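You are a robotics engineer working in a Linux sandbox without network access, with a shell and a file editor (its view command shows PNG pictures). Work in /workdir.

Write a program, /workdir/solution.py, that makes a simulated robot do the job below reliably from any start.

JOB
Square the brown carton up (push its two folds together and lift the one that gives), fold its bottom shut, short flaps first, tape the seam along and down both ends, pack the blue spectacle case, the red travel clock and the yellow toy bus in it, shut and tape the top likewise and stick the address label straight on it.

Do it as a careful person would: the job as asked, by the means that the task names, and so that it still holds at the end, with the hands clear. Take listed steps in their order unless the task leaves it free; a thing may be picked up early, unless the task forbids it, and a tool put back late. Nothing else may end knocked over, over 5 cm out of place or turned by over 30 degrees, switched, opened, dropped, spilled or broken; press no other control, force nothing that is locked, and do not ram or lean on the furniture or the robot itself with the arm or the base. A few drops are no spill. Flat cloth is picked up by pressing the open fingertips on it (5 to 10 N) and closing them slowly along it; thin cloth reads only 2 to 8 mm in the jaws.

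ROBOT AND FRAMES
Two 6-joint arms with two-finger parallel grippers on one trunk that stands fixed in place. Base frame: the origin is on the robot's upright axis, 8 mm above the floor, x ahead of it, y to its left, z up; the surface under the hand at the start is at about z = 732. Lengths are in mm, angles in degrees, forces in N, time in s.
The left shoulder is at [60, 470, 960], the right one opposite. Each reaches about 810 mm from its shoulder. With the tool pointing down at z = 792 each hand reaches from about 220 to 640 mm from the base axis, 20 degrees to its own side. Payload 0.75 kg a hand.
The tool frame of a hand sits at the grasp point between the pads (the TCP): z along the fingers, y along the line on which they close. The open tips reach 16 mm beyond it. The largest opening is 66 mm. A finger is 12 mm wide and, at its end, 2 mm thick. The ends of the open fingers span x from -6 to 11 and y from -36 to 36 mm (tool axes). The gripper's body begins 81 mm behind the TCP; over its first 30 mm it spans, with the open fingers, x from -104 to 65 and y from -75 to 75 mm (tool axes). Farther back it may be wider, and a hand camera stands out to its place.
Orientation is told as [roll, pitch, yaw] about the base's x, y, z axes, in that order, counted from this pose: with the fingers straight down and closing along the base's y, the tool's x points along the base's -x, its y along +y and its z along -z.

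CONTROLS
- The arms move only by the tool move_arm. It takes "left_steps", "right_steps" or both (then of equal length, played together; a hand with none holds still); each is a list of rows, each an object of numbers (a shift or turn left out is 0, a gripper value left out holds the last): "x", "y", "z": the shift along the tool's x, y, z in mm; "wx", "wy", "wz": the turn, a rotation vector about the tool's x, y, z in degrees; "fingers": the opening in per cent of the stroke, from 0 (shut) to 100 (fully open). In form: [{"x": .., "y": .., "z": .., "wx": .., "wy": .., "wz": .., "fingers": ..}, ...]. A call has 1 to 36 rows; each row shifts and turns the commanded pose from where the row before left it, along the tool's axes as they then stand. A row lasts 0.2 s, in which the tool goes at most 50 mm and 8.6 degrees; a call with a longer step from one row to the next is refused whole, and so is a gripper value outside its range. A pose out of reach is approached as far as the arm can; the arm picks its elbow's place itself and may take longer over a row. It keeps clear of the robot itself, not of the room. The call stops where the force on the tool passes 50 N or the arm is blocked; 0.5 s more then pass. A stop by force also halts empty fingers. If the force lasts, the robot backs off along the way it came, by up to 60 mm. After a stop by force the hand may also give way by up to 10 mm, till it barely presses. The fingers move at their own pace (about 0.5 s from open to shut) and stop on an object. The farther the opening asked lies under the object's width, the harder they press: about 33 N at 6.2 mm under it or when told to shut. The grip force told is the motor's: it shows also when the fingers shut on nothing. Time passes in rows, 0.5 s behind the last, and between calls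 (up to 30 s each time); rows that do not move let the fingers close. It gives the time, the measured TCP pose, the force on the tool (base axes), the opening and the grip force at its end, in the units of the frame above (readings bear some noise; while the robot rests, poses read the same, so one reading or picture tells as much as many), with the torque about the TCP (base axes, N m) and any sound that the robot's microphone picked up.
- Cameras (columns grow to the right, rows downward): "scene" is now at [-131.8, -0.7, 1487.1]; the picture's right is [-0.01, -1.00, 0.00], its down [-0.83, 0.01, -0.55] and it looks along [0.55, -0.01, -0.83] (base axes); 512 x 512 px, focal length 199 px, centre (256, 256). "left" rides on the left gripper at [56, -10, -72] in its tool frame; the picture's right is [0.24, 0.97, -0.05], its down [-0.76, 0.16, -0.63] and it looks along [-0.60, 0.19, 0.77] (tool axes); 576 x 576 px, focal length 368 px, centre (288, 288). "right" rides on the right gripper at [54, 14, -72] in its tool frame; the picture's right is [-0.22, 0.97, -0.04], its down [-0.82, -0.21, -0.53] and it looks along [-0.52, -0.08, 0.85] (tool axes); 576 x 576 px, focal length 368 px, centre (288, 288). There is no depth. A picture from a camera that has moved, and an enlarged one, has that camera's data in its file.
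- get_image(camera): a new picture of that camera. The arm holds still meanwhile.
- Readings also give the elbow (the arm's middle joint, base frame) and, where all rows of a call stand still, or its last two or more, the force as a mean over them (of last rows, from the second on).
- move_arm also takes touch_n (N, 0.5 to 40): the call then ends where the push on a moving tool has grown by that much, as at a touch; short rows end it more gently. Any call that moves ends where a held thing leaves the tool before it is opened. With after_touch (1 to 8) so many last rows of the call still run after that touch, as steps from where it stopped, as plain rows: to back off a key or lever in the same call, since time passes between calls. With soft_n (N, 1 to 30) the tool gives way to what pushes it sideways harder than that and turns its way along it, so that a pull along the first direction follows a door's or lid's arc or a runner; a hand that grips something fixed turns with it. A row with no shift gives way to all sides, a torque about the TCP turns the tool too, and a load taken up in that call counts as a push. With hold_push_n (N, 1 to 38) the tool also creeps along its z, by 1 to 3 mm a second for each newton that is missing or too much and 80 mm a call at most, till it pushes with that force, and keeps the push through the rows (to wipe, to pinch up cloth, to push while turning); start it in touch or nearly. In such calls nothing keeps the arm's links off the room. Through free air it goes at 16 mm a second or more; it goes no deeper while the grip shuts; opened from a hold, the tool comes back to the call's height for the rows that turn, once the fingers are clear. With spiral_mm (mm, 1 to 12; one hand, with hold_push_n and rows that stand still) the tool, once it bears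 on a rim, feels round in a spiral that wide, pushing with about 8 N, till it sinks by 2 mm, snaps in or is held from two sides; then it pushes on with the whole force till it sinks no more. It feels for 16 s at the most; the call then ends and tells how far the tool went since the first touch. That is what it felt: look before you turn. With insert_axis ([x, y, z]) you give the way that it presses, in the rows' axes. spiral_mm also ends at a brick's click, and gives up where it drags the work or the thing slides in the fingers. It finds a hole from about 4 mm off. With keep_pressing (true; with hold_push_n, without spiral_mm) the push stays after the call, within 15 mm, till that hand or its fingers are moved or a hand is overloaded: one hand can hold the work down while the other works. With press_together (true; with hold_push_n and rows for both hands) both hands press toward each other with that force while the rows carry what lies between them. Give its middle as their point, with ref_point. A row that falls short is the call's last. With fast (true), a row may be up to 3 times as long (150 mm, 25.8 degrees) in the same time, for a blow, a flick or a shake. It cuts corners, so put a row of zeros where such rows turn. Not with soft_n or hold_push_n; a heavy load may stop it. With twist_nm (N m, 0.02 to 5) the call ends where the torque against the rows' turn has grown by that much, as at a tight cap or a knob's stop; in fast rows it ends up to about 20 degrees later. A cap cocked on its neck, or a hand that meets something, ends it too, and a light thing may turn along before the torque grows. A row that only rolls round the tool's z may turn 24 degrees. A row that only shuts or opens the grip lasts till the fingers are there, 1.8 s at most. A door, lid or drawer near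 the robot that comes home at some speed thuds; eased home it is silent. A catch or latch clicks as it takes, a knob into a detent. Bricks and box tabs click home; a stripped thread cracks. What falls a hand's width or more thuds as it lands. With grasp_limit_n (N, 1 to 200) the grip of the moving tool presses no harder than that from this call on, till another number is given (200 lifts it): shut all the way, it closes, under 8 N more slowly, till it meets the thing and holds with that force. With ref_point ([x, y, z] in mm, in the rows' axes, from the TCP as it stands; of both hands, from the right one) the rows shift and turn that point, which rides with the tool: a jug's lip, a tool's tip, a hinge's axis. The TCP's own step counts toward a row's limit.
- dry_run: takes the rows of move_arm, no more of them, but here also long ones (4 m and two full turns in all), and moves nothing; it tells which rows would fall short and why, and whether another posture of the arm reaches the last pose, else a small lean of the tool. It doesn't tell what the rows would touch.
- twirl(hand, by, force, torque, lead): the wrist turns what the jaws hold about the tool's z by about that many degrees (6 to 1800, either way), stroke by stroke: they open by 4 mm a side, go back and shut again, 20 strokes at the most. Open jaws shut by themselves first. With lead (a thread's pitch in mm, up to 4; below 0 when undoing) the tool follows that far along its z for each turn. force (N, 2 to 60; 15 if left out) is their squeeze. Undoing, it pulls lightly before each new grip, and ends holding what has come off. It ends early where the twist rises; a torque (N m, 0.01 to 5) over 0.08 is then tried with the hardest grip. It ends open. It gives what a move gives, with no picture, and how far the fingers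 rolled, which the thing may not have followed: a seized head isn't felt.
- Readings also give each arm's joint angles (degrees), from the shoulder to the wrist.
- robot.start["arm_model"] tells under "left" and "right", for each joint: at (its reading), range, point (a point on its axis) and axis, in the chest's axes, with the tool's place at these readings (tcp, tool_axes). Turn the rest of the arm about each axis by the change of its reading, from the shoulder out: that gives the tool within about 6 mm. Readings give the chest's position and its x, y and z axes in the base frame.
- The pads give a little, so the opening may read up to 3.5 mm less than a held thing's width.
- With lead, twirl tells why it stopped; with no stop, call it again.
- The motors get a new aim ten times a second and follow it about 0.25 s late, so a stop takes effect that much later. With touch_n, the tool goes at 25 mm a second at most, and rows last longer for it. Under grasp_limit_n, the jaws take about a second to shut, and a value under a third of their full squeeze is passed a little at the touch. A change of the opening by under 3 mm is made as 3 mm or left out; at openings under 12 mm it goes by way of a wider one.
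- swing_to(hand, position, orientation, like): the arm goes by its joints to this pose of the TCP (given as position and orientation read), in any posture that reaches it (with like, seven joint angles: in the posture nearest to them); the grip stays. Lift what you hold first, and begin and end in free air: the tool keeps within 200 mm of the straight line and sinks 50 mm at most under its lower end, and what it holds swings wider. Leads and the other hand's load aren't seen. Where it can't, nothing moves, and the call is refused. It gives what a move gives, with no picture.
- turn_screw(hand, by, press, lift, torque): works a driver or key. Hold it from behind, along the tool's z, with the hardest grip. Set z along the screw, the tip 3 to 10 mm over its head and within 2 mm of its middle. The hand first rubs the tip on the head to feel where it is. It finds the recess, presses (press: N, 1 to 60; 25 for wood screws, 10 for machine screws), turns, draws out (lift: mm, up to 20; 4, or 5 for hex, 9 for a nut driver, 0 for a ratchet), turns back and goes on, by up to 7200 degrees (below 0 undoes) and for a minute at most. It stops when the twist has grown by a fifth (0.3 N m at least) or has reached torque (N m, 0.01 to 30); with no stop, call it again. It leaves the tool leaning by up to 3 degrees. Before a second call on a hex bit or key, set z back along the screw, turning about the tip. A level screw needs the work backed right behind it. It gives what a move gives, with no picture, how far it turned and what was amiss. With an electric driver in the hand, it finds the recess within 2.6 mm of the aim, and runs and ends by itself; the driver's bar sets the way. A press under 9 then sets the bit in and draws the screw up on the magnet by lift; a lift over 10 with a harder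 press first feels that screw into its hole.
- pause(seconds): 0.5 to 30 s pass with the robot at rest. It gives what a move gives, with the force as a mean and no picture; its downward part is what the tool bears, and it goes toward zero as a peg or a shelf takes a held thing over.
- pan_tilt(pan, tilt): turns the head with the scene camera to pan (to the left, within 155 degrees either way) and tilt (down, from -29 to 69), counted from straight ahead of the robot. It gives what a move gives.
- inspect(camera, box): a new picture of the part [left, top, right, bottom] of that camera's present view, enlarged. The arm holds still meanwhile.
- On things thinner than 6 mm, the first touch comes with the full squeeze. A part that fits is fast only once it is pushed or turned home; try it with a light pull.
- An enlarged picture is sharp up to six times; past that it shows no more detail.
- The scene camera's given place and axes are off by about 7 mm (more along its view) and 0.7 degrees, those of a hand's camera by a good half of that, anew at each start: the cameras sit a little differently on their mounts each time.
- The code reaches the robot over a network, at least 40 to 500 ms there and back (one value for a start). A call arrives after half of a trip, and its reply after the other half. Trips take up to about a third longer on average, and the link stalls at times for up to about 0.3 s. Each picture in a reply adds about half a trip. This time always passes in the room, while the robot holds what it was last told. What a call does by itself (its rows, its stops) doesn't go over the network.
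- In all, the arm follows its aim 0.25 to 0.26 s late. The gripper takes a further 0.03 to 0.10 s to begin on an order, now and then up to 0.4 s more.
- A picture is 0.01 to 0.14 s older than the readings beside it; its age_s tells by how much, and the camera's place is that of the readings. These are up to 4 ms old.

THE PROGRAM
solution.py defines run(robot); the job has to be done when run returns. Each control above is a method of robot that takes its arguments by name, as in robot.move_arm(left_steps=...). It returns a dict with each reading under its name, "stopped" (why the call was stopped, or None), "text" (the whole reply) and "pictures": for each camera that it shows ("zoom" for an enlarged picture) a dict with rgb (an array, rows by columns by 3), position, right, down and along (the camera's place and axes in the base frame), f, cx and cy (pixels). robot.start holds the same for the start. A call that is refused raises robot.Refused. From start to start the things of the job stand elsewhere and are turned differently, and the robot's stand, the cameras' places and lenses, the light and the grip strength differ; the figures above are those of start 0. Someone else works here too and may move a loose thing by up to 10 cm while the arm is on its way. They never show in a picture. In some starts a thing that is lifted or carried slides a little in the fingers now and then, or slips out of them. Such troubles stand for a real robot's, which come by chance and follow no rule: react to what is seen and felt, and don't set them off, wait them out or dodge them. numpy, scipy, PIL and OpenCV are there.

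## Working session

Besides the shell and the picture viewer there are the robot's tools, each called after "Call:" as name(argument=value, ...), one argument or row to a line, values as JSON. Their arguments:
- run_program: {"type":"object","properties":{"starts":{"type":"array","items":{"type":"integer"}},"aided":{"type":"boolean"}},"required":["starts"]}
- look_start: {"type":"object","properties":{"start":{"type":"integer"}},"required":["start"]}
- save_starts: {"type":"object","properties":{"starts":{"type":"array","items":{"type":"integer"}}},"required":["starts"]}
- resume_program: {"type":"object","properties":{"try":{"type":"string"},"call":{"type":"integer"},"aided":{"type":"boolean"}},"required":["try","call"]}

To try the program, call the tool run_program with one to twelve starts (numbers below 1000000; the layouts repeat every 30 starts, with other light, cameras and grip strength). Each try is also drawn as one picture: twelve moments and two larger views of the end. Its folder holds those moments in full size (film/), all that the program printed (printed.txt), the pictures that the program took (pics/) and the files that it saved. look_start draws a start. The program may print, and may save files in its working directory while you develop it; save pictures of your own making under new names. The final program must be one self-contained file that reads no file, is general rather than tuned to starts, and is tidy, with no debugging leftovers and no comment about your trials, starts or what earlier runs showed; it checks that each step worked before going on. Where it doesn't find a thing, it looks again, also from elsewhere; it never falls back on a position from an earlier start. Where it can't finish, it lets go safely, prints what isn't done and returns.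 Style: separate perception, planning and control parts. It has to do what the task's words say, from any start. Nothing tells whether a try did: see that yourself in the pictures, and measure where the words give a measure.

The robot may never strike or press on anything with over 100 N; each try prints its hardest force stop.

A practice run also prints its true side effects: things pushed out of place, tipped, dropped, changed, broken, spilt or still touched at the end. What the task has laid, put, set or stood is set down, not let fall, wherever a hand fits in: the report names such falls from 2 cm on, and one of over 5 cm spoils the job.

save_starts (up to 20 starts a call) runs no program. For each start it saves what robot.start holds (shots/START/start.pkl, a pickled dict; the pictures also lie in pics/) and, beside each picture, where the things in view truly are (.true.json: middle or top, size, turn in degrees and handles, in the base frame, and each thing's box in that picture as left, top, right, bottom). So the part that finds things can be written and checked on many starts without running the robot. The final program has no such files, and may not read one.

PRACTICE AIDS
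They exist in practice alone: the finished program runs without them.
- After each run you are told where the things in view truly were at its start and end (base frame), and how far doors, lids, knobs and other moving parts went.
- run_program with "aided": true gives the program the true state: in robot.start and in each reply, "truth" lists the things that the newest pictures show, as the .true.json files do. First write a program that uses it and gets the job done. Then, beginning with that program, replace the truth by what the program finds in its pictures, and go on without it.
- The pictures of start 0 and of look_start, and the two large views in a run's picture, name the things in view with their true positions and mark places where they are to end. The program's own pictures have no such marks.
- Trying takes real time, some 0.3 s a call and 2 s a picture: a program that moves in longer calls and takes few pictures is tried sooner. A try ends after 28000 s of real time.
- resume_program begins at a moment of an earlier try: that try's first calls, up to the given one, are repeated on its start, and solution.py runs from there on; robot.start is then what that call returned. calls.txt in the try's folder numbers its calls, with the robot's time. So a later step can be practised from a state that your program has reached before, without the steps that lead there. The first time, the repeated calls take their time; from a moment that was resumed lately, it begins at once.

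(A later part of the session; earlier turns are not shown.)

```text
truly, parts that move: brown carton left wall turns from 90 (shut) to 0 (open) degrees: 2 at the start, 2 to 135 on the way, 87.2 at the end; brown carton left bottom flap turns from 90 (shut) to 0 (open) degrees: 0 at the start, 0 to 168.5 on the way, 92.2 at the end; brown carton front bottom flap turns from 90 (shut) to 0 (open) degrees: 0 at the start, -5.9 to 90.4 on the way, 90.3 at the end; brown carton back wall turns from 90 (shut) to 0 (open) degrees: 178 at the start, 45 to 178 on the way, 92.8 at the end; brown carton back bottom flap turns from 90 (shut) to 0 (open) degrees: 0 at the start, -21.8 to 90.4 on the way, 90.2 at the end; brown carton left top flap turns from 90 (shut) to 0 (open) degrees: 0 at the start, 0 to 0 on the way, 0 at the end; brown carton front top flap turns from 90 (shut) to 0 (open) degrees: 0 at the start, -1.3 to 3.4 on the way, 1.2 at the end; brown carton back top flap turns from 90 (shut) to 0 (open) degrees: 0 at the start, -0.2 to 10.8 on the way, 0.7 at the end
Once more, since the right hand has missed or lost what it was to hold.
FAILED turn_over #449 Cramped('there is no room for the hands')

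start 13: the program ran to its end; ended at 1194 s after 459 calls; force stops 0; side effects: none; picture: runs/091_start13/film.png
truly, at the start (base frame, mm): brown carton middle [376.0, -240.0, 739.0], turned -104.0 degrees; blue spectacle case middle [331.0, 192.0, 756.0], turned 91.0 degrees; brown carton inside top [332.0, -229.0, 810.0], turned -104.0 degrees; red travel clock middle [484.0, 195.0, 751.0], turned 91.0 degrees; yellow toy bus middle [365.0, 4.0, 757.0], turned 13.0 degrees; address label middle [488.0, 54.0, 812.0], turned -88.0 degrees; label feeder middle [514.0, 55.0, 774.0], turned -88.0 degrees; brown carton left wall middle [384.0, -206.0, 745.0], turned to 2.0 degrees (shut 90.0, open 0.0); brown carton left bottom flap middle [304.0, -186.0, 745.0], turned to 0.0 degrees (shut 90.0, open 0.0); brown carton front bottom flap middle [292.0, -219.0, 739.0], turned to 0.0 degrees (shut 90.0, open 0.0); brown carton left top flap middle [464.0, -227.0, 745.0], turned to 0.0 degrees (shut 90.0, open 0.0); brown carton front top flap middle [459.0, -262.0, 739.0], turned to 0.0 degrees (shut 90.0, open 0.0); brown carton back wall middle [341.0, -376.0, 747.0], turned to 178.0 degrees (shut 90.0, open 0.0); brown carton back bottom flap middle [257.0, -354.0, 747.0], turned to 0.0 degrees (shut 90.0, open 0.0); brown carton back top flap middle [425.0, -397.0, 747.0], turned to 0.0 degrees (shut 90.0, open 0.0)
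truly, at the end (base frame, mm): brown carton middle [438.0, -21.0, 789.0], turned -44.0 degrees; blue spectacle case middle [433.0, -75.0, 763.0], turned 135.0 degrees; brown carton inside top [389.0, -73.0, 745.0], turned -44.0 degrees; red travel clock middle [395.0, -88.0, 795.0], turned 45.0 degrees; yellow toy bus middle [367.0, -101.0, 761.0], turned 138.0 degrees; address label middle [401.0, -64.0, 842.0], turned -134.0 degrees; red tape gun middle [458.0, -622.0, 766.0], turned 25.0 degrees
truly, parts that move: brown carton left wall turns from 90 (shut) to 0 (open) degrees: 2 at the start, 2 to 135 on the way, 88.1 at the end; brown carton left bottom flap turns from 90 (shut) to 0 (open) degrees: 0 at the start, 0 to 159.1 on the way, 89.7 at the end; brown carton front bottom flap turns from 90 (shut) to 0 (open) degrees: 0 at the start, -0.2 to 90.4 on the way, 90 at the end; brown carton left top flap turns from 90 (shut) to 0 (open) degrees: 0 at the start, 0 to 165.8 on the way, 89.9 at the end; brown carton front top flap turns from 90 (shut) to 0 (open) degrees: 0 at the start, -78.3 to 90.3 on the way, 90.3 at the end; brown carton back wall turns from 90 (shut) to 0 (open) degrees: 178 at the start, 45 to 178 on the way, 91.9 at the end; brown carton back bottom flap turns from 90 (shut) to 0 (open) degrees: 0 at the start, -15.4 to 90.4 on the way, 90 at the end; brown carton back top flap turns from 90 (shut) to 0 (open) degrees: 0 at the start, -70.5 to 90.3 on the way, 90.2 at the end

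start 14: the program ran to its end; ended at 1261 s after 457 calls; force stops 0; side effects: blue spectacle case was let fall 2 cm into its place; picture: runs/091_start14/film.png
truly, at the start (base frame, mm): brown carton middle [376.0, -65.0, 737.0], turned -77.0 degrees; blue spectacle case middle [428.0, 314.0, 752.0], turned 45.0 degrees; brown carton inside top [333.0, -75.0, 809.0], turned -77.0 degrees; red travel clock middle [516.0, 237.0, 749.0], turned -53.0 degrees; yellow toy bus middle [358.0, 113.0, 755.0], turned -154.0 degrees; address label middle [542.0, 90.0, 810.0], turned -83.0 degrees; brown carton front bottom flap middle [292.0, -84.0, 737.0], turned to 0.0 degrees (shut 90.0, open 0.0); brown carton left bottom flap middle [288.0, -49.0, 743.0], turned to 0.0 degrees (shut 90.0, open 0.0); brown carton back bottom flap middle [323.0, -221.0, 746.0], turned to 0.0 degrees (shut 90.0, open 0.0); brown carton left wall middle [369.0, -31.0, 743.0], turned to 2.0 degrees (shut 90.0, open 0.0); brown carton back wall middle [407.0, -202.0, 746.0], turned to 178.0 degrees (shut 90.0, open 0.0); brown carton front top flap middle [461.0, -46.0, 737.0], turned to 0.0 degrees (shut 90.0, open 0.0); brown carton left top flap middle [449.0, -13.0, 743.0], turned to 0.0 degrees (shut 90.0, open 0.0); brown carton back top flap middle [491.0, -183.0, 746.0], turned to 0.0 degrees (shut 90.0, open 0.0); label feeder middle [568.0, 93.0, 773.0], turned -83.0 degrees
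truly, at the end (base frame, mm): brown carton middle [443.0, -52.0, 788.0], turned -34.0 degrees; blue spectacle case middle [437.0, -101.0, 759.0], turned -34.0 degrees; brown carton inside top [403.0, -112.0, 743.0], turned -34.0 degrees; red travel clock middle [419.0, -128.0, 792.0], turned -124.0 degrees; yellow toy bus middle [386.0, -141.0, 760.0], turned -32.0 degrees; address label middle [413.0, -98.0, 840.0], turned -125.0 degrees
truly, parts that move: brown carton front bottom flap turns from 90 (shut) to 0 (open) degrees: 0 at the start, 0 to 90.4 on the way, 90 at the end; brown carton left bottom flap turns from 90 (shut) to 0 (open) degrees: 0 at the start, 0 to 157.3 on the way, 89.7 at the end; brown carton back bottom flap turns from 90 (shut) to 0 (open) degrees: 0 at the start, -16 to 90.4 on the way, 90 at the end; brown carton left wall turns from 90 (shut) to 0 (open) degrees: 2 at the start, 2 to 135 on the way, 88.3 at the end; brown carton back wall turns from 90 (shut) to 0 (open) degrees: 178 at the start, 45 to 178 on the way, 91.7 at the end; brown carton front top flap turns from 90 (shut) to 0 (open) degrees: 0 at the start, -76.8 to 90.4 on the way, 90.3 at the end; brown carton left top flap turns from 90 (shut) to 0 (open) degrees: 0 at the start, 0 to 171.3 on the way, 93.6 at the end; brown carton back top flap turns from 90 (shut) to 0 (open) degrees: 0 at the start, -68.3 to 90.4 on the way, 90.2 at the end
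Once more, since the folds do not give.

start 15: the program ran to its end; ended at 548 s after 245 calls; force stops 0; side effects: none; picture: runs/091_start15/film.png
truly, at the start (base frame, mm): blue spectacle case middle [322.0, -76.0, 764.0], turned -120.0 degrees; brown carton inside top [233.0, -404.0, 820.0], turned -111.0 degrees; red travel clock middle [584.0, 41.0, 761.0], turned -32.0 degrees; yellow toy bus middle [463.0, -9.0, 766.0], turned 85.0 degrees; address label middle [534.0, -173.0, 822.0], turned -110.0 degrees; brown carton left top flap middle [364.0, -416.0, 755.0], turned to 0.0 degrees (shut 90.0, open 0.0); brown carton front top flap middle [356.0, -451.0, 748.0], turned to 0.0 degrees (shut 90.0, open 0.0); brown carton left wall middle [287.0, -387.0, 755.0], turned to 2.0 degrees (shut 90.0, open 0.0); brown carton left bottom flap middle [210.0, -358.0, 755.0], turned to 0.0 degrees (shut 90.0, open 0.0); brown carton back top flap middle [306.0, -581.0, 757.0], turned to 0.0 degrees (shut 90.0, open 0.0); brown carton back wall middle [225.0, -551.0, 757.0], turned to 178.0 degrees (shut 90.0, open 0.0); parcel leaflet middle [680.0, -509.0, 879.0], turned -102.0 degrees; label feeder middle [559.0, -182.0, 784.0], turned -110.0 degrees; red tape gun middle [280.0, -753.0, 776.0], turned -47.0 degrees
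truly, at the end (base frame, mm): brown carton middle [324.0, -268.0, 748.0], turned -95.0 degrees; blue spectacle case middle [411.0, 176.0, 764.0], turned 165.0 degrees; red travel clock middle [584.0, 41.0, 761.0], turned -32.0 degrees; yellow toy bus middle [357.0, 96.0, 766.0], turned 160.0 degrees; address label middle [534.0, -173.0, 822.0], turned -110.0 degrees; brown carton back wall middle [322.0, -288.0, 891.0], turned to 98.1 degrees (shut 90.0, open 0.0); brown carton right bottom flap middle [231.0, -377.0, 819.0], turned to -0.0 degrees (shut 90.0, open 0.0); brown carton back bottom flap middle [236.0, -280.0, 891.0], turned to 0.0 degrees (shut 90.0, open 0.0); brown carton right top flap middle [396.0, -392.0, 819.0], turned to -0.0 degrees (shut 90.0, open 0.0); brown carton back top flap middle [408.0, -296.0, 891.0], turned to 0.0 degrees (shut 90.0, open 0.0); red tape gun middle [280.0, -753.0, 776.0], turned -47.0 degrees
truly, parts that move: brown carton left top flap turns from 90 (shut) to 0 (open) degrees: 0 at the start, 0 to 0 on the way, 0 at the end; brown carton front top flap turns from 90 (shut) to 0 (open) degrees: 0 at the start, 0 to 0 on the way, 0 at the end; brown carton left wall turns from 90 (shut) to 0 (open) degrees: 2 at the start, 2 to 135 on the way, 81.9 at the end; brown carton left bottom flap turns from 90 (shut) to 0 (open) degrees: 0 at the start, 0 to 0 on the way, 0 at the end; brown carton back top flap turns from 90 (shut) to 0 (open) degrees: 0 at the start, 0 to 0 on the way, 0 at the end; brown carton back wall turns from 90 (shut) to 0 (open) degrees: 178 at the start, 45 to 178 on the way, 98.1 at the end; brown carton front bottom flap turns from 90 (shut) to 0 (open) degrees: 0 at the start, 0 to 0.3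 on the way, 0.3 at the end; brown carton back bottom flap turns from 90 (shut) to 0 (open) degrees: 0 at the start, 0 to 0 on the way, 0 at the end
FAILED stand_up #245 Cramped('there is no room to work on the table')

start 16: the program ran to its end; ended at 814 s after 295 calls; force stops 0; side effects: none; picture: runs/091_start16/film.png
truly, at the start (base frame, mm): blue spectacle case middle [420.0, 277.0, 755.0], turned 136.0 degrees; brown carton inside top [452.0, -94.0, 809.0], turned -108.0 degrees; red travel clock middle [675.0, 154.0, 748.0], turned -87.0 degrees; yellow toy bus middle [395.0, 106.0, 757.0], turned 22.0 degrees; address label middle [541.0, 84.0, 811.0], turned -94.0 degrees; brown carton back bottom flap middle [368.0, -213.0, 746.0], turned to 0.0 degrees (shut 90.0, open 0.0); brown carton front bottom flap middle [413.0, -80.0, 737.0], turned to 0.0 degrees (shut 90.0, open 0.0); brown carton left bottom flap middle [428.0, -48.0, 744.0], turned to 0.0 degrees (shut 90.0, open 0.0); brown carton back wall middle [450.0, -240.0, 746.0], turned to 178.0 degrees (shut 90.0, open 0.0); brown carton left wall middle [506.0, -74.0, 744.0], turned to 2.0 degrees (shut 90.0, open 0.0); label feeder middle [567.0, 82.0, 773.0], turned -94.0 degrees; brown carton back top flap middle [532.0, -268.0, 746.0], turned to 0.0 degrees (shut 90.0, open 0.0); brown carton front top flap middle [577.0, -135.0, 737.0], turned to 0.0 degrees (shut 90.0, open 0.0); brown carton left top flap middle [584.0, -101.0, 744.0], turned to 0.0 degrees (shut 90.0, open 0.0)
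truly, at the end (base frame, mm): brown carton middle [396.0, -92.0, 737.0], turned -43.0 degrees; blue spectacle case middle [420.0, 277.0, 755.0], turned 136.0 degrees; brown carton inside top [366.0, -125.0, 809.0], turned -43.0 degrees; red travel clock middle [361.0, 196.0, 748.0], turned -87.0 degrees; yellow toy bus middle [460.0, 349.0, 757.0], turned -53.0 degrees; address label middle [541.0, 84.0, 811.0], turned -94.0 degrees; red tape gun middle [484.0, -533.0, 765.0], turned 3.0 degrees
truly, parts that move: brown carton back bottom flap turns from 90 (shut) to 0 (open) degrees: 0 at the start, -17.7 to 90.4 on the way, 90.3 at the end; brown carton front bottom flap turns from 90 (shut) to 0 (open) degrees: 0 at the start, 0 to 90.3 on the way, 90.2 at the end; brown carton left bottom flap turns from 90 (shut) to 0 (open) degrees: 0 at the start, 0 to 158.1 on the way, 89.9 at the end; brown carton back wall turns from 90 (shut) to 0 (open) degrees: 178 at the start, 45 to 178 on the way, 91.6 at the end; brown carton left wall turns from 90 (shut) to 0 (open) degrees: 2 at the start, 2 to 135 on the way, 88.4 at the end; brown carton back top flap turns from 90 (shut) to 0 (open) degrees: 0 at the start, -1.3 to 1.6 on the way, -0.6 at the end; brown carton front top flap turns from 90 (shut) to 0 (open) degrees: 0 at the start, -0.8 to 2.7 on the way, 1.3 at the end; brown carton left top flap turns from 90 (shut) to 0 (open) degrees: 0 at the start, 0 to 0 on the way, 0 at the end
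Once more, since the travel clock had to be pulled nearer.
Once more, since the right hand has missed or lost what it was to hold.
FAILED turn_over #295 Cramped('there is no room for the hands')

start 17: the program ran to its end; ended at 2723 s after 974 calls; force stops 0; side effects: wj carton front top is still touched; wj gun is still touched; picture: runs/091_start17/film.png
truly, at the start (base frame, mm): brown carton middle [393.0, -90.0, 751.0], turned -99.0 degrees; blue spectacle case middle [341.0, 110.0, 768.0], turned -87.0 degrees; brown carton inside top [349.0, -83.0, 823.0], turned -99.0 degrees; red travel clock middle [490.0, 281.0, 763.0], turned -161.0 degrees; yellow toy bus middle [320.0, 336.0, 768.0], turned -118.0 degrees; address label middle [551.0, 56.0, 824.0], turned -58.0 degrees; brown carton left bottom flap middle [316.0, -43.0, 757.0], turned to 0.0 degrees (shut 90.0, open 0.0); brown carton front bottom flap middle [307.0, -77.0, 751.0], turned to 0.0 degrees (shut 90.0, open 0.0); brown carton back bottom flap middle [287.0, -215.0, 760.0], turned to 0.0 degrees (shut 90.0, open 0.0); brown carton left wall middle [398.0, -55.0, 757.0], turned to 2.0 degrees (shut 90.0, open 0.0); brown carton back wall middle [372.0, -228.0, 760.0], turned to 178.0 degrees (shut 90.0, open 0.0); label feeder middle [573.0, 69.0, 787.0], turned -58.0 degrees; brown carton left top flap middle [479.0, -67.0, 757.0], turned to 0.0 degrees (shut 90.0, open 0.0); brown carton front top flap middle [478.0, -102.0, 751.0], turned to 0.0 degrees (shut 90.0, open 0.0); brown carton back top flap middle [457.0, -241.0, 760.0], turned to 0.0 degrees (shut 90.0, open 0.0)
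truly, at the end (base frame, mm): brown carton middle [467.0, -100.0, 802.0], turned -42.0 degrees; blue spectacle case middle [452.0, -157.0, 775.0], turned -42.0 degrees; red travel clock middle [421.0, -167.0, 807.0], turned 135.0 degrees; yellow toy bus middle [402.0, -191.0, 773.0], turned -42.0 degrees; address label middle [551.0, 56.0, 824.0], turned -58.0 degrees; brown carton front top flap middle [443.0, -127.0, 852.0], turned to 90.3 degrees (shut 90.0, open 0.0); brown carton left top flap middle [368.0, -107.0, 848.0], turned to 90.0 degrees (shut 90.0, open 0.0); red tape gun middle [296.0, -62.0, 975.0], turned -40.0 degrees; brown carton back top flap middle [398.0, -183.0, 852.0], turned to 90.3 degrees (shut 90.0, open 0.0); brown carton left wall middle [341.0, -84.0, 802.0], turned to 88.2 degrees (shut 90.0, open 0.0); brown carton left bottom flap middle [368.0, -107.0, 755.0], turned to 89.7 degrees (shut 90.0, open 0.0); brown carton back wall middle [374.0, -210.0, 802.0], turned to 91.8 degrees (shut 90.0, open 0.0); brown carton right wall middle [500.0, -226.0, 802.0], turned to 88.2 degrees (shut 90.0, open 0.0); label feeder middle [573.0, 69.0, 787.0], turned -58.0 degrees; parcel leaflet middle [760.0, -280.0, 882.0], turned -96.0 degrees
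truly, parts that move: brown carton left bottom flap turns from 90 (shut) to 0 (open) degrees: 0 at the start, 0 to 158.7 on the way, 89.7 at the end; brown carton front bottom flap turns from 90 (shut) to 0 (open) degrees: 0 at the start, 0 to 90.3 on the way, 90 at the end; brown carton back bottom flap turns from 90 (shut) to 0 (open) degrees: 0 at the start, -16.3 to 90.4 on the way, 90 at the end; brown carton left wall turns from 90 (shut) to 0 (open) degrees: 2 at the start, 2 to 135 on the way, 88.2 at the end; brown carton back wall turns from 90 (shut) to 0 (open) degrees: 178 at the start, 45 to 178 on the way, 91.8 at the end; brown carton left top flap turns from 90 (shut) to 0 (open) degrees: 0 at the start, 0 to 167.6 on the way, 90 at the end; brown carton front top flap turns from 90 (shut) to 0 (open) degrees: 0 at the start, -77.5 to 90.3 on the way, 90.3 at the end; brown carton back top flap turns from 90 (shut) to 0 (open) degrees: 0 at the start, -67.3 to 90.4 on the way, 90.3 at the end
Once more, since the roller has left its way.
Once more, since the tape does not reach down the right end.
Once more, since the roller has left its way.
Once more, since the roller has left its way.
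Once more, since the roller has left its way.
Once more, since the roller has left its way.
Once more, since the roller has left its way.
Once more, since the roller has left its way.
Once more, since the roller has left its way.
Once more, since the tape gun has turned in the jaws.
Once more, since a thing is not where it was.
Once more, since the roller has left its way.
Once more, since the roller has left its way.
Once more, since the roller has left its way.
Once more, since the roller has left its way.
Once more, since the tape gun has turned in the jaws.
Once more, since the roller has left its way.
Once more, since the roller has left its way.
Once more, since the roller has left its way.
Once more, since the roller has left its way.
Once more, since the roller has left its way.
Once more, since the tape gun has turned in the jaws.
Once more, since the roller has left its way.
Once more, since the roller has left its way.
Once more, since the roller has left its way.
FAILED tape_top #974 Trouble('the roller has left its way')
```

```bash
cd /workdir
bash dev/s.sh 091_start1 tape_bottom | cut -c1-140 | head -40; bash dev/s.sh 091_start16 stand_up | grep -a "carton q\|site\|PRINT\|==" | cut -c1-100 | uniq
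```

```text
## 091_start1
== tape_bottom done #236 t=537
#238 t=543 view [321,-200,860] -42 90
  carton q=0.35 len=1169 [315,-197,858] yaw -41.7 corner 86.6 [90,90,90,90]
site [365,-130,-59]
#241 t=584 view [321,-200,860] -42 90
  carton q=0.33 len=889 [315,-197,858] yaw -41.7 corner 86.6 [90,90,90,90]
#242 squeeze L [265,-46,855] sf[1,0,-2] F[1,-1,0] w44 R [453,-239,847] sf[4,1,1] F[-2,-1,1] w0
#243 squeeze L [278,-58,852] sf[1,-1,0] F[-2,3,1] w44 R [445,-226,848] sf[-1,1,-1] F[2,0,-2] w0
#244 squeeze L [280,-60,856] sf[-2,1,-3] F[-8,10,2] w43 R [445,-227,849] sf[-1,2,-1] F[10,-7,0] w0
#245 squeeze L [280,-62,879] sf[-1,3,-6] F[-8,9,1] w43 R [445,-228,867] sf[-1,3,1] F[10,-8,-4] w0
#248 squeeze L [301,-37,843] sf[-4,7,-18] F[-10,18,12] w44 R [428,-227,824] sf[0,5,-3] F[0,-13,7] w0
#249 squeeze L [301,-38,836] sf[-4,8,-17] F[-8,13,7] w44 R [430,-228,820] sf[-2,6,-4] F[2,-9,3] w0
#250 squeeze L [298,-33,828] sf[-2,3,-6] F[-1,-1,-1] w44 R [430,-225,821] sf[-2,3,-2] F[1,-1,-3] w0
#251 squeeze L [286,-15,854] sf[0,0,1] F[1,-2,-1] w44 R [438,-236,852] sf[0,-1,-1] F[2,0,-2] w0
#255 t=631 view [407,-111,856] -60 121
#256 t=631 view [407,-111,856] -60 121
  carton q=0.38 len=1254 NONE
#257 t=631 view [407,-111,856] -60 121
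#258 t=631 view [407,-111,856] -60 121
  carton q=0.10 len=2951 NONE
#262 t=714 view [407,-111,856] -60 121
#263 t=714 view [407,-111,856] -60 121
  carton q=0.13 len=2988 NONE
#267 t=757 view [407,-111,856] -60 121
#268 t=757 view [407,-111,856] -60 121
  carton q=0.25 len=1520 NONE
<run_path>.Trouble: the carton is not to be seen in the shape that it should have

PRINT FAILED turn_over #271 Trouble('the carton is not to be seen in the shape that it should have')
== stand_up done #174 t=428
  carton q=0.30 len=3185 [331,-128,856] yaw -49.8 corner 73.7 [-1,1,-2,-1]
  carton q=0.33 len=3454 [340,-143,856] yaw -49.5 corner 87.8 [0,91,-3,89]
  carton q=0.33 len=3210 [340,-143,856] yaw -49.5 corner 87.8 [0,91,-3,89]
  carton q=0.28 len=3211 [345,-144,856] yaw -44.7 corner 87.5 [44,44,51,91]
== shut_bottom done #217 t=534
PRINT Once more,since the right hand has missed or lost what it was to hold.
  carton q=0.29 len=2897 [345,-144,856] yaw -44.7 corner 87.5 [44,44,51,91]
  carton q=0.40 len=1308 [341,-143,856] yaw -43.4 corner 86.8 [90,90,90,90]
== tape_bottom done #275 t=726
  carton q=0.40 len=1304 [340,-142,856] yaw -43.6 corner 86.2 [90,90,90,90]
site [395,-90,-44]
  carton q=0.38 len=1188 [340,-142,856] yaw -43.6 corner 86.2 [90,90,90,90]
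  carton q=0.24 len=2861 [395,-92,737] yaw 137 corner 91.3 [-22,0,-1,0]
  carton q=0.23 len=2755 [395,-91,737] yaw 137 corner 91.3 [0,0,0,0]
PRINT FAILED turn_over #295 Cramped('there is no room for the hands')
```

```bash
cd /workdir && bash dev/s.sh 091_start16 tape_bottom | cut -c1-140 | grep -a "squeeze\|!!"; bash dev/s.sh 091_start10 tape_bottom | cut -c1-140 | grep -a "squeeze\|!!\|site"; for s in 2 4 7 13 14 17; do bash dev/s.sh 091_start$s tape_bottom | cut -c1-140 | grep -a "squeeze" | sed -n '3p;5p'; done; python3 dev/mont.py 3 520 runs/091_start1/p241*.png runs/091_start1/p255*.png runs/091_start16/p295*.png; cat tmp/x_flip.py
```

```text
#282 squeeze L [297,7,851] sf[2,2,-2] F[0,0,1] w44 R [481,-188,847] sf[0,-1,-1] F[-1,0,0] w0
#283 squeeze L [309,-3,849] sf[2,-1,0] F[-2,3,0] w44 R [470,-177,848] sf[-1,1,-1] F[3,0,-2] w0
#284 squeeze L [311,-7,852] sf[0,3,-2] F[-9,11,2] w43 R [471,-179,848] sf[-2,3,-1] F[9,-8,0] w0
#285 squeeze L [312,-8,878] sf[-1,4,-8] F[-8,10,0] w43 R [470,-179,864] sf[-2,4,2] F[10,-8,-4] w0
#288 squeeze L [293,-15,836] sf[4,7,-6] F[-11,10,2] w42 R [480,-165,819] sf[1,3,0] F[6,-7,0] w0
#289 squeeze L [294,-16,832] sf[3,8,-7] F[-9,7,3] w42 R [482,-164,819] sf[-2,2,-4] F[7,-7,3] w0
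#290 squeeze L [296,-12,832] sf[2,5,-4] F[0,-2,-2] w44 R [483,-164,818] sf[-2,2,-1] F[3,0,0] w0
#291 squeeze L [285,5,861] sf[-1,-1,-1] F[0,0,-2] w44 R [494,-173,851] sf[0,0,-1] F[2,0,-2] w0
site [395,-90,-44]
#431 squeeze L [310,-18,861] sf[2,2,-1] F[0,0,1] w44 R [507,-203,856] sf[-1,2,1] F[0,0,1] w0
#432 squeeze L [324,-27,860] sf[1,-1,1] F[-2,2,1] w44 R [496,-190,857] sf[-3,2,0] F[4,0,-1] w0
#433 squeeze L [326,-30,863] sf[-1,2,-3] F[-9,12,3] w43 R [496,-192,857] sf[-3,3,0] F[9,-8,0] w0
#434 squeeze L [328,-32,891] sf[-3,3,-11] F[-7,7,0] w43 R [494,-194,873] sf[-1,5,4] F[8,-5,-4] w0
#437 squeeze L [292,-16,844] sf[5,6,-5] F[-9,9,2] w43 R [480,-163,827] sf[1,3,3] F[7,-7,-1] w0
#438 squeeze L [293,-16,840] sf[4,6,-6] F[-8,7,2] w43 R [481,-163,823] sf[0,3,3] F[5,-6,-1] w0
#439 squeeze L [293,-14,834] sf[4,4,-5] F[-6,6,1] w43 R [480,-163,819] sf[1,3,2] F[4,-5,0] w0
#440 squeeze L [294,-12,828] sf[3,3,-4] F[-7,5,2] w43 R [479,-163,814] sf[2,2,2] F[4,-7,0] w0
#441 squeeze L [293,-12,824] sf[4,3,-5] F[-9,7,4] w43 R [480,-163,810] sf[2,2,0] F[4,-7,2] w0
#442 squeeze L [292,-12,818] sf[5,3,-4] F[-8,7,3] w42 R [480,-163,806] sf[1,2,-1] F[3,-6,2] w0
#443 squeeze L [293,-13,816] sf[4,3,-7] F[-12,9,7] w42 R [481,-162,801] sf[0,1,-1] F[3,-6,2] w0
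#444 squeeze L [293,-12,816] sf[3,2,-4] F[-2,0,0] w44 R [482,-161,805] sf[-1,1,-1] F[1,0,-2] w0
#445 squeeze L [283,3,869] sf[0,-1,0] F[0,0,-1] w44 R [496,-174,863] sf[0,2,-3] F[3,0,-1] w0
#252 squeeze L [310,-20,848] sf[-1,3,-3] F[-8,9,2] w43 R [483,-175,842] sf[-1,1,-1] F[8,-6,0] w0
#256 squeeze L [294,-15,832] sf[4,8,-7] F[-9,9,3] w42 R [479,-162,816] sf[1,0,-1] F[5,-6,2] w0
#238 squeeze L [290,-32,858] sf[-1,1,0] F[-9,7,1] w44 R [478,-173,854] sf[-1,1,-1] F[10,-7,0] w0
#242 squeeze L [317,-14,835] sf[0,5,-3] F[-8,8,2] w44 R [493,-165,823] sf[1,2,3] F[6,-6,1] w0
#195 squeeze L [314,-55,857] sf[0,3,-3] F[-9,10,2] w44 R [507,-189,854] sf[-2,3,-3] F[11,-6,0] w0
#199 squeeze L [298,-12,839] sf[2,5,-6] F[-9,10,2] w43 R [479,-167,824] sf[0,4,1] F[6,-8,-1] w0
#229 squeeze L [297,-20,850] sf[1,2,-1] F[-10,10,2] w43 R [467,-183,848] sf[-2,2,-3] F[9,-8,-1] w0
#233 squeeze L [295,-20,847] sf[1,11,-18] F[-10,13,11] w43 R [483,-165,822] sf[-2,3,-3] F[4,-8,5] w0
#219 squeeze L [297,-29,852] sf[1,5,-3] F[-8,10,2] w43 R [478,-182,847] sf[-4,4,-3] F[9,-7,0] w0
#223 squeeze L [306,-11,826] sf[2,6,-5] F[-10,10,2] w43 R [476,-171,819] sf[-1,3,-1] F[7,-8,0] w0
#494 squeeze L [312,-90,872] sf[0,3,-5] F[-9,9,1] w43 R [510,-216,864] sf[-2,-1,-1] F[12,-5,-1] w0
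#498 squeeze L [307,-7,848] sf[2,6,-8] F[-7,9,1] w43 R [471,-172,832] sf[1,2,4] F[4,-9,0] w0
_sq=Folding.squeeze
def _sq2(s,holds,*a,**k):
    if len(holds)<4: return _sq(s,holds,*a,**k)
    n=len(holds); cuts=[0,2,5,n//2,n-5,n-2,n]
    for i,j in zip(cuts,cuts[1:]):
        _sq(s,holds[i:j],*a,**k); h=holds[j-1]; log('hold',f0(h.frame.p),round(h.frame.yaw),round(h.roll),round(h.lean)); s.rig.view(h.frame.p,260)
Folding.squeeze=_sq2
```

View /workdir/tmp/m.png

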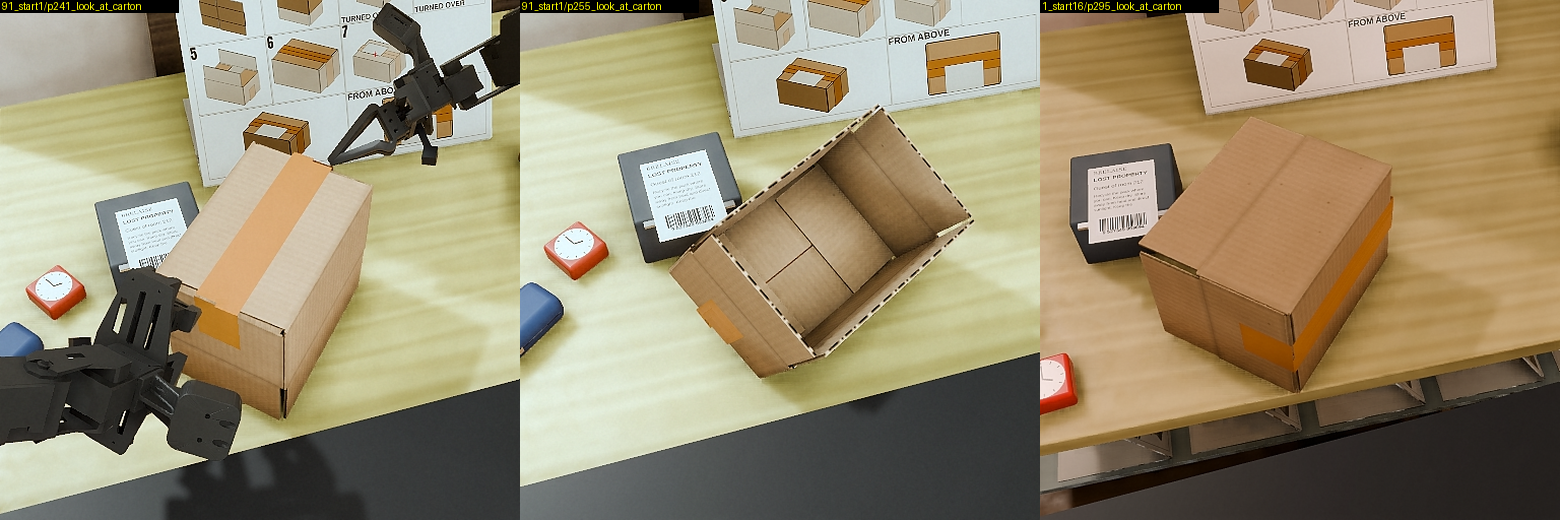

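```bash
cd /workdir && cat > tmp/x_flip.py <<'EOF'
_sq=Folding.squeeze
def _sq2(s,holds,*a,**k):
    if len(holds)<4: return _sq(s,holds,*a,**k)
    n=len(holds); cuts=sorted({*range(0,n,3),n})
    for i,j in zip(cuts,cuts[1:]):
        _sq(s,holds[i:j],*a,**k); h=holds[j-1]; log('hold',f0(h.frame.p),round(h.frame.yaw),round(h.roll),round(h.lean)); s.rig.view(h.frame.p,220)
Folding.squeeze=_sq2
EOF
python3 build.py turn_over 091_start1 tape_bottom 091_start16 tape_bottom tmp/x_flip.py
```

```text
/workdir/runs/091_start1 ['#236']
/workdir/runs/091_start16 ['#275']
```

Call:
resume_program(
  try="091_start16",
  call=275,
  aided=true,
)

```text
start 16: the program ran to its end; ended at 824 s after 33 calls; force stops 0; side effects: none; picture: runs/092_start16/film.png
truly, at the start (base frame, mm): blue spectacle case middle [420.0, 277.0, 755.0], turned 136.0 degrees; brown carton inside top [452.0, -94.0, 809.0], turned -108.0 degrees; red travel clock middle [675.0, 154.0, 748.0], turned -87.0 degrees; yellow toy bus middle [395.0, 106.0, 757.0], turned 22.0 degrees; address label middle [541.0, 84.0, 811.0], turned -94.0 degrees; brown carton back bottom flap middle [368.0, -213.0, 746.0], turned to 0.0 degrees (shut 90.0, open 0.0); brown carton front bottom flap middle [413.0, -80.0, 737.0], turned to 0.0 degrees (shut 90.0, open 0.0); brown carton left bottom flap middle [428.0, -48.0, 744.0], turned to 0.0 degrees (shut 90.0, open 0.0); brown carton back wall middle [450.0, -240.0, 746.0], turned to 178.0 degrees (shut 90.0, open 0.0); brown carton left wall middle [506.0, -74.0, 744.0], turned to 2.0 degrees (shut 90.0, open 0.0); label feeder middle [567.0, 82.0, 773.0], turned -94.0 degrees; brown carton back top flap middle [532.0, -268.0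, 746.0], turned to 0.0 degrees (shut 90.0, open 0.0); brown carton front top flap middle [577.0, -135.0, 737.0], turned to 0.0 degrees (shut 90.0, open 0.0); brown carton left top flap middle [584.0, -101.0, 744.0], turned to 0.0 degrees (shut 90.0, open 0.0)
truly, at the end (base frame, mm): brown carton middle [422.0, -65.0, 737.0], turned -42.0 degrees; blue spectacle case middle [420.0, 277.0, 755.0], turned 136.0 degrees; brown carton inside top [392.0, -98.0, 809.0], turned -42.0 degrees; red travel clock middle [361.0, 196.0, 748.0], turned -87.0 degrees; yellow toy bus middle [460.0, 349.0, 757.0], turned -53.0 degrees; address label middle [541.0, 84.0, 811.0], turned -94.0 degrees; red tape gun middle [484.0, -533.0, 765.0], turned 3.0 degrees
truly, parts that move: brown carton back bottom flap turns from 90 (shut) to 0 (open) degrees: 0 at the start, -17.7 to 90.4 on the way, 90.2 at the end; brown carton front bottom flap turns from 90 (shut) to 0 (open) degrees: 0 at the start, 0 to 90.3 on the way, 90.2 at the end; brown carton left bottom flap turns from 90 (shut) to 0 (open) degrees: 0 at the start, 0 to 158.1 on the way, 89.9 at the end; brown carton back wall turns from 90 (shut) to 0 (open) degrees: 178 at the start, 45 to 178 on the way, 91.6 at the end; brown carton left wall turns from 90 (shut) to 0 (open) degrees: 2 at the start, 2 to 135 on the way, 88.4 at the end; brown carton back top flap turns from 90 (shut) to 0 (open) degrees: 0 at the start, -1.3 to 1.6 on the way, -0.7 at the end; brown carton front top flap turns from 90 (shut) to 0 (open) degrees: 0 at the start, -0.8 to 2.7 on the way, 0.6 at the end; brown carton left top flap turns from 90 (shut) to 0 (open) degrees: 0 at the start, 0 to 0 on the way, 0 at the end
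FAILED turn_over #308 Cramped('there is no room for the hands')
```

Call:
resume_program(
  try="091_start1",
  call=236,
  aided=true,
)

```text
start 1: the program ran to its end; ended at 639 s after 37 calls; force stops 0; side effects: none; picture: runs/093_start1/film.png
truly, at the start (base frame, mm): brown carton middle [354.0, -271.0, 740.0], turned -58.0 degrees; blue spectacle case middle [379.0, 180.0, 756.0], turned -50.0 degrees; brown carton inside top [316.0, -294.0, 812.0], turned -58.0 degrees; red travel clock middle [481.0, 92.0, 751.0], turned -58.0 degrees; yellow toy bus middle [360.0, -28.0, 757.0], turned -12.0 degrees; address label middle [475.0, -39.0, 814.0], turned -88.0 degrees; brown carton front bottom flap middle [281.0, -317.0, 740.0], turned to 0.0 degrees (shut 90.0, open 0.0); brown carton left bottom flap middle [265.0, -285.0, 747.0], turned to 0.0 degrees (shut 90.0, open 0.0); brown carton left wall middle [335.0, -241.0, 747.0], turned to 2.0 degrees (shut 90.0, open 0.0); brown carton back bottom flap middle [355.0, -435.0, 749.0], turned to 0.0 degrees (shut 90.0, open 0.0); label feeder middle [501.0, -38.0, 776.0], turned -88.0 degrees; brown carton back wall middle [428.0, -389.0, 749.0], turned to 178.0 degrees (shut 90.0, open 0.0); brown carton left top flap middle [405.0, -197.0, 747.0], turned to 0.0 degrees (shut 90.0, open 0.0); brown carton front top flap middle [427.0, -225.0, 740.0], turned to 0.0 degrees (shut 90.0, open 0.0); brown carton back top flap middle [501.0, -344.0, 749.0], turned to 0.0 degrees (shut 90.0, open 0.0); red tape gun middle [395.0, -605.0, 767.0], turned 20.0 degrees
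truly, at the end (base frame, mm): brown carton middle [427.0, -102.0, 791.0], turned -61.0 degrees; blue spectacle case middle [379.0, 180.0, 756.0], turned -50.0 degrees; brown carton inside top [364.0, -137.0, 746.0], turned -61.0 degrees; red travel clock middle [481.0, 92.0, 751.0], turned -58.0 degrees; yellow toy bus middle [443.0, 276.0, 757.0], turned 15.0 degrees; address label middle [475.0, -39.0, 814.0], turned -88.0 degrees; red tape gun middle [395.0, -600.0, 767.0], turned 32.0 degrees; brown carton right top flap middle [417.0, -233.0, 873.0], turned to -0.0 degrees (shut 90.0, open 0.0); brown carton back top flap middle [304.0, -176.0, 877.0], turned to 0.6 degrees (shut 90.0, open 0.0)
truly, parts that move: brown carton front bottom flap turns from 90 (shut) to 0 (open) degrees: 0 at the start, -0.5 to 90.4 on the way, 90.2 at the end; brown carton left bottom flap turns from 90 (shut) to 0 (open) degrees: 0 at the start, 0 to 162 on the way, 89.9 at the end; brown carton left wall turns from 90 (shut) to 0 (open) degrees: 2 at the start, 2 to 135 on the way, 87.7 at the end; brown carton back bottom flap turns from 90 (shut) to 0 (open) degrees: 0 at the start, -13.8 to 90.4 on the way, 90.3 at the end; brown carton back wall turns from 90 (shut) to 0 (open) degrees: 178 at the start, 45 to 178 on the way, 92.3 at the end; brown carton left top flap turns from 90 (shut) to 0 (open) degrees: 0 at the start, 0 to 2.7 on the way, 1.5 at the end; brown carton front top flap turns from 90 (shut) to 0 (open) degrees: 0 at the start, -0.9 to 3.5 on the way, 1.4 at the end; brown carton back top flap turns from 90 (shut) to 0 (open) degrees: 0 at the start, -0.4 to 3.2 on the way, 0.6 at the end
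```

```bash
cd /workdir && for r in 092_start16 093_start1; do bash dev/s.sh $r | grep -a -A1 "^hold" | grep -av "^--" | paste - - | sed 's/#[0-9]* t=[0-9]* view [a-z_0-9<]*//' | cut -c1-100; bash dev/s.sh $r | tail -2; done
```

```text
hold [387,-102,986] -39 270 85	 [372,-130,1050] -38 146
hold [380,-110,986] -30 248 90	 [383,-119,1054] -31 168
hold [380,-110,986] -30 214 90	 [402,-87,1043] -34 157
hold [380,-110,986] -30 180 90	 [414,-64,1013] -35 123
hold [380,-110,986] -30 146 90	 [414,-60,973] -35 90
hold [380,-110,986] -30 112 90	 [403,-76,937] -34 56
hold [395,-90,986] -40 90 80	 [412,-77,925] -44 33
hold [395,-90,820] -40 90 32	 [409,-72,774] -41 39

PRINT FAILED turn_over #308 Cramped('there is no room for the hands')
hold [373,-128,987] -37 90 85	 [335,-183,1008] -38 90
hold [380,-110,987] -30 112 90	 [350,-174,981] -30 68
hold [380,-110,987] -30 146 90	 [357,-161,942] -28 34
hold [380,-110,987] -30 180 90	 [375,-132,918] -30 2
hold [380,-110,987] -30 214 90	 [395,-99,919] -31 33
hold [380,-110,987] -30 248 90	 [414,-70,941] -34 67
hold [375,-117,987] -39 270 87	 [424,-69,967] -44 89
hold [365,-130,932] -56 270 73	 [428,-99,911] -61 89
hold [365,-130,821] -56 270 58	 [427,-102,804] -61 90
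  carton q=0.31 len=3222 [297,-175,791] yaw -60.6 corner 92 [2,-1,1,2]
== turn_over done #273 t=638
```

```bash
cd /workdir && cp -r src tmp/src_091 && cat > tmp/ed.py <<'EOF'
import sys; sys.path.insert(0,'dev')
from sub import *
between('j_','SQUEEZE, SQUEEZE_WIDTH = 9.0, 44.0',None,'''SQUEEZE = 8.0
SHUT_TIP = np.vstack([finger_hull(0, side, 0) for side in (-1, 1)])


class Squeeze(namedtuple('Squeeze', 'frame axes')):
    """The carton pinched at its end walls between a corner of each hand's shut fingers, about which it can swing.

    The frame is level and midway between the hands, and `axes` are those of each tool in it."""

    def goal(self, side, force=0.0, off=0.0):
        sign, axes = SIDES[side], self.axes[side]
        corner = max(SHUT_TIP @ axes.T, key=lambda point: sign * point[0])
        push = force * (sign * self.frame.R[:, 0] + 0.07 * UP)
        return Goal(self.frame @ Pose(-sign * (END + off) * EX - corner, axes), 0, push)

    def raised(self, height):
        return self._replace(frame=self.frame.shifted(height * UP))


@functools.lru_cache(maxsize=None)
def squeezing_axes(side):
    """The ways to turn a hand so that only its fingertips meet the swinging carton."""
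    def is_clear(axes):
        points = Squeeze(upright(0, 0, 0, 0), {side: axes}).goal(side).pose.at(hand_points(0))
        radii = np.hypot(points[:, 1], points[:, 2])
        return ((-SIDES[side] * points[:, 0] > END + 0.1 * radii - 1) | (radii > 150)).all()

    options = around((-20, 20, -40), (55, 48, 63, 71), (0, 180, 45, -45, 135, -135))
    return list(filter(is_clear, (tool_axes(90 - 90 * SIDES[side] + turn, lean, roll) for turn, lean, roll in options)))


def pivots(carton, site):
    """The frame at which the carton is pinched so that it hangs as it is to rest on a site, and that frame there."""
    first, last = (upright(*shape.middle, wrap(shape.base.yaw + 45, 180) - 45) for shape in (carton, site))
    before, after = (shape.tube.R[:, 2] @ frame.R[:, 1] for shape, frame in ((carton, first), (site, last)))
    if site.lying:
        return first @ upright(0, 55 * after, -10, 0), last @ upright(0, 10 * after, 55, 0)
    return first @ upright(0, 37 * before, 37 * (not carton.lying), 0), last @ upright(0, 0, 37, 0)


def plan_squeeze(frames, boxes):
    """The holds at some frames, for hands that come down to the first and rise from the last."""
    def way(side, axes):
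        holds = [Squeeze(frame, {side: axes}) for frame in frames]
        coming, going = ([hold.raised(height).goal(side, off=18) for height in (50, 0)] for hold in (holds[0], holds[-1]))
        return coming + [hold.goal(side) for hold in holds] + going[::-1] * (len(holds) > 1)

    chosen, slack = {}, 1.0
    for side in SIDES:
        room = Room(side, boxes, 0)
        choice = best_of(squeezing_axes(side), lambda axes: room.slack(way(side, axes)))
        if not choice:
            return choice
        chosen[side], slack = choice.option, min(slack, choice.slack)
    return Choice([Squeeze(frame, chosen) for frame in frames], slack)


def plan_carrying(carton, site, boxes):
    """The holds through which the hands take the carton to a site. There it may rest on a face next to its present one."""
    ends, blocks = pivots(carton, site), Blocks(boxes)
    swing = 8 if carton.lying == site.lying else 40
    hanging = np.vstack([ends[1].local(site.outline()) @ rot_x(angle) for angle in (-swing, 0, swing)])
    for clearance in (18, 70, 110):
        level = site.base.p[2] + clearance - hanging[:, 2].min()
        up, over = (frame.shifted((level - frame.p[2]) * UP) for frame in ends)
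        between = [up.toward(over, share) for share in np.linspace(0, 1, int(up.gap(over)[0] / 50) + 2)]
        if min(blocks.gaps(frame.at(hanging)).min() for frame in between) > 12:
            return plan_squeeze([ends[0], *between, ends[1]], boxes)
    return Choice(None, 0.0)


def lying_slacks(scene, carton, boxes):
    """What has to hold for the carton to be laid on its side, and taken up from there."""
    yield from standing_slacks(scene, carton, boxes)
    yield plan_squeeze(pivots(carton, carton._replace(lying=False))[:1], boxes).slack
''')
sub('j_','    yield 2 * plan_squeeze(carton, boxes).slack\n','')
between('j_','def standing_slacks','def taping_slacks','''def site_slacks(scene, carton, boxes):
    """What has to hold for the carton to be set down at a new place, and taken up again.

    At need, one corner may jut out a little."""
    if carton.base is not scene.carton.base:
        points = carton.outline()
        yield scene.edge_distance(points[points[:, 2] < carton.base.p[2] + 10]).min() / 50 + 0.7
        yield Blocks(boxes).gaps(points).min() / 22
        yield scene.overhang.distance(points).min() / 40
    yield 2 * plan_squeeze(pivots(carton, carton._replace(lying=False))[:1], boxes).slack


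''')
between('j_','\n\ndef lying_slacks',None,'')
sub('j_','standing_slacks','site_slacks',0); sub('k_','standing_slacks','site_slacks',0)
between('q_','    def carry_by_flap','        near, grasp, lifted','''    def carry_by_flap(self):
        """Lift the open tube by a flap and stand it, that flap on top, where it can be worked on."""
        def slacks(site, boxes):
            yield from closing_slacks(scene, site._replace(corner=90.0), boxes)
            yield plan_lift_by_flap(carton, site.base, boxes).slack

        scene, carton = self.scene, self.scene.carton
        site = self.clear_site([carton._replace(base=base, lying=False) for base in sites(scene.table)], slacks)
''')
between('q_','    def carry(self, site)','    def tow','''    def carry(self, site):
        """Take the carton between both hands, let it hang from them and set it down on a site."""
        carton = self.scene.carton
        first, *between, last = plan_carrying(carton, site, self.scene.boxes()).needed
        self.travel_both({side: first.raised(50).goal(side, off=18) for side in SIDES})
        self.check_unmoved(self.find_carton(carton, shear=0).base, carton.base)
        for force, off, step in ((0, 18, 14), (0, 0, 6), (SQUEEZE, 0, 5)):
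            self.squeeze([first], force, step, off)
        self.squeeze(between[:1], SQUEEZE, step=5)
        self.squeeze(between[1:], SQUEEZE, step=10)
        for height in range(15, -12, -5):
            self.squeeze([last.raised(height)], SQUEEZE, step=4)
            if max(arm.shortfall[2] for arm in self.arms.values()) < -3:
                break
        self.scene.carton = site
        self.squeeze([last.raised(height + 3)], step=6)
        self.squeeze([last, last.raised(50)], off=18)
        self.look_over(site, bend=15, shapes=site.tumbled() if carton.lying or site.lying else ())

''')
sub('q_','''            if site is not carton:
                yield plan_squeeze(site, boxes).slack
''','')
between('q_','''                if carton.lying or max(carton.under''','        return self.scene.carton','''                if max(carton.under, *carton.flaps) < 30:
                    self.carry_by_flap()
                else:
                    options = [carton._replace(base=base, lying=False) for base in sites(self.scene.table)]
                    self.bring_to_site([carton] * (not carton.lying) + options, needs)
''')
between('q_','    @persistent\n    def turn_over',None,'''    @persistent
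    def turn_over(self):
        """Lay the carton on its side, and then stand it on its taped end."""
        carton = self.look_over(self.scene.carton, shapes=self.scene.carton.tumbled())
        if not carton.under:
            self.bring_to_site([shape for base in sites(self.scene.table)
                                for shape in carton._replace(base=base).tumbled() if shape.lying], site_slacks)
        if not self.scene.carton.under or self.settle(filling_slacks).lying or not self.scene.carton.under:
            raise Mishap('the carton has not come round')

''')
sub('j_','if site.under != carton.under or (gaps','if carton.lying or site.lying or (gaps')
sub('f_','''        standing = Carton(foot, False, self.corner, np.zeros(4), under)
        lying = [standing._replace(base=foot @ upright(0, 0, 0, turn) @ upright(-LENGTH / 2, 0, 0, 0), lying=True)''','''        standing = Carton(foot, False, 180 - self.corner if self.shut else self.corner, np.zeros(4), under)
        lying = [standing._replace(base=foot @ upright(0, 0, 0, turn) @ upright(-LENGTH / 2, 0, 0, 0), lying=True)''')
EOF
python3 tmp/ed.py; sed -n 168,188p src/g_scene.py; cd dev; SAY=site OMP_NUM_THREADS=1 timeout 570 python3 sim.py square_up:spread_flaps all 2>&1 | sed 's/HIT [a-z ]*[a-z_>]*drag>advance;*//g; s/ site//g; s/  */ /g; s/, /,/g' | awk '{printf "%s %s",$1,$2; for(i=NF-2;i<=NF;i++) printf " %s",$i; if ($0 ~ /TROUBLE|REACH|HIT|JUMP/) printf " <<%s>>", substr($0,index($0,"TROUBLE")); print ""}' | cut -c1-260
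```

```text
    def look_at_carton(self, guess, shear=10, bend=0, shapes=()):
        """Find the carton near a guess, else farther from it; of several possible shapes, the one that fits best.

        A shut carton shows few edges. They will do if it is just where it is expected, or if its tape shows."""
        for reach, turn in ((119, 32), (252, 64)):
            picture = self.view(guess.middle, 160 + reach)
            edges = Edges(picture, guess.middle)
            edges.ignore(self._paper(picture, guess.middle))
            edges.ignore_grain()
            shape = max((match_carton(edges, each, reach, turn, shear, 0) for each in shapes), default=guess,
                        key=lambda fit: edges.total(fit.lines(picture).counted_once(picture), 1))
            carton = match_carton(edges, shape, reach, turn, shear, 0 if shape.shut else bend)
            quality, length = edges.quality(carton.lines(picture))
            expected = np.all(np.less(carton.base.gap(guess.base), (12, 6)))
            possible = Blocks(self.fixtures()).gaps(carton.outline()).min() > -20
            known = carton.shut and (expected or np.median(tape_contrast(picture, carton, *SEAM)) > 0.15)
            if possible and quality > (0.05 if known else 0.17) and length > 450:
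                self.carton = carton
                return carton
        return None

0 4s [380,-110,-44] [319,-17,-44] [395,-90,-44]
1 10s [365,-150,-44] [304,-57,-44] [350,-110,-44]
2 6s [395,-110,-49] [471,-163,136] [395,-90,-44]
3 6s [380,-110,-44] [319,-17,-44] [380,-110,-44]
4 7s [380,-110,-44] [319,-17,-44] [395,-90,-44]
5 6s [365,-110,-44] [319,-17,-44] [395,-90,-44]
6 6s [410,-130,-49] [486,-163,136] [425,-90,-44]
7 5s [395,-110,-49] [471,-163,136] [395,-90,-44]
8 7s [410,-130,-44] [486,-163,136] [410,-90,-39]
9 17s [350,-110,-49] [289,-37,-44] [350,-110,-49]
10 5s [380,-110,-44] [319,-17,-44] [395,-90,-44]
11 9s [380,-130,-49] [319,-57,-44] [365,-110,-44]
12 4s [380,-110,-44] [319,-17,-44] [395,-90,-44]
13 5s [380,-110,-44] [456,-183,136] [395,-90,-44]
14 4s [380,-110,-44] [471,-163,136] [395,-90,-44]
15 17s [350,-90,-44] [289,-17,-44] [335,-110,-49]
16 8s [395,-110,-49] [471,-163,136] [395,-90,-44]
17 5s [380,-110,-49] [319,-17,-44] [395,-90,-44]
18 6s [350,-130,-44] [296,-31,-49] [365,-110,-44]
19 6s [380,-110,-49] [319,-17,-44] [395,-90,-44]
20 8s [425,-130,-39] [486,-163,136] [425,-90,-44]
21 8s [350,-130,-49] [304,-57,-44] [350,-110,-49]
22 5s [380,-110,-44] [319,-17,-44] [395,-90,-44]
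23 5s [380,-90,-49] [319,-17,-44] [395,-90,-44]
24 11s case [486,-163,136] [425,-90,-44]
25 5s [380,-110,-44] [319,-17,-44] [395,-90,-44]
26 10s [365,-110,-44] [319,-37,-44] [350,-130,-44]
27 5s [380,-110,-44] [319,-17,-44] [395,-90,-44]
28 5s [395,-110,-49] [471,-163,136] [395,-90,-44]
29 7s [380,-110,-44] [319,-17,-44] [395,-90,-44]
```

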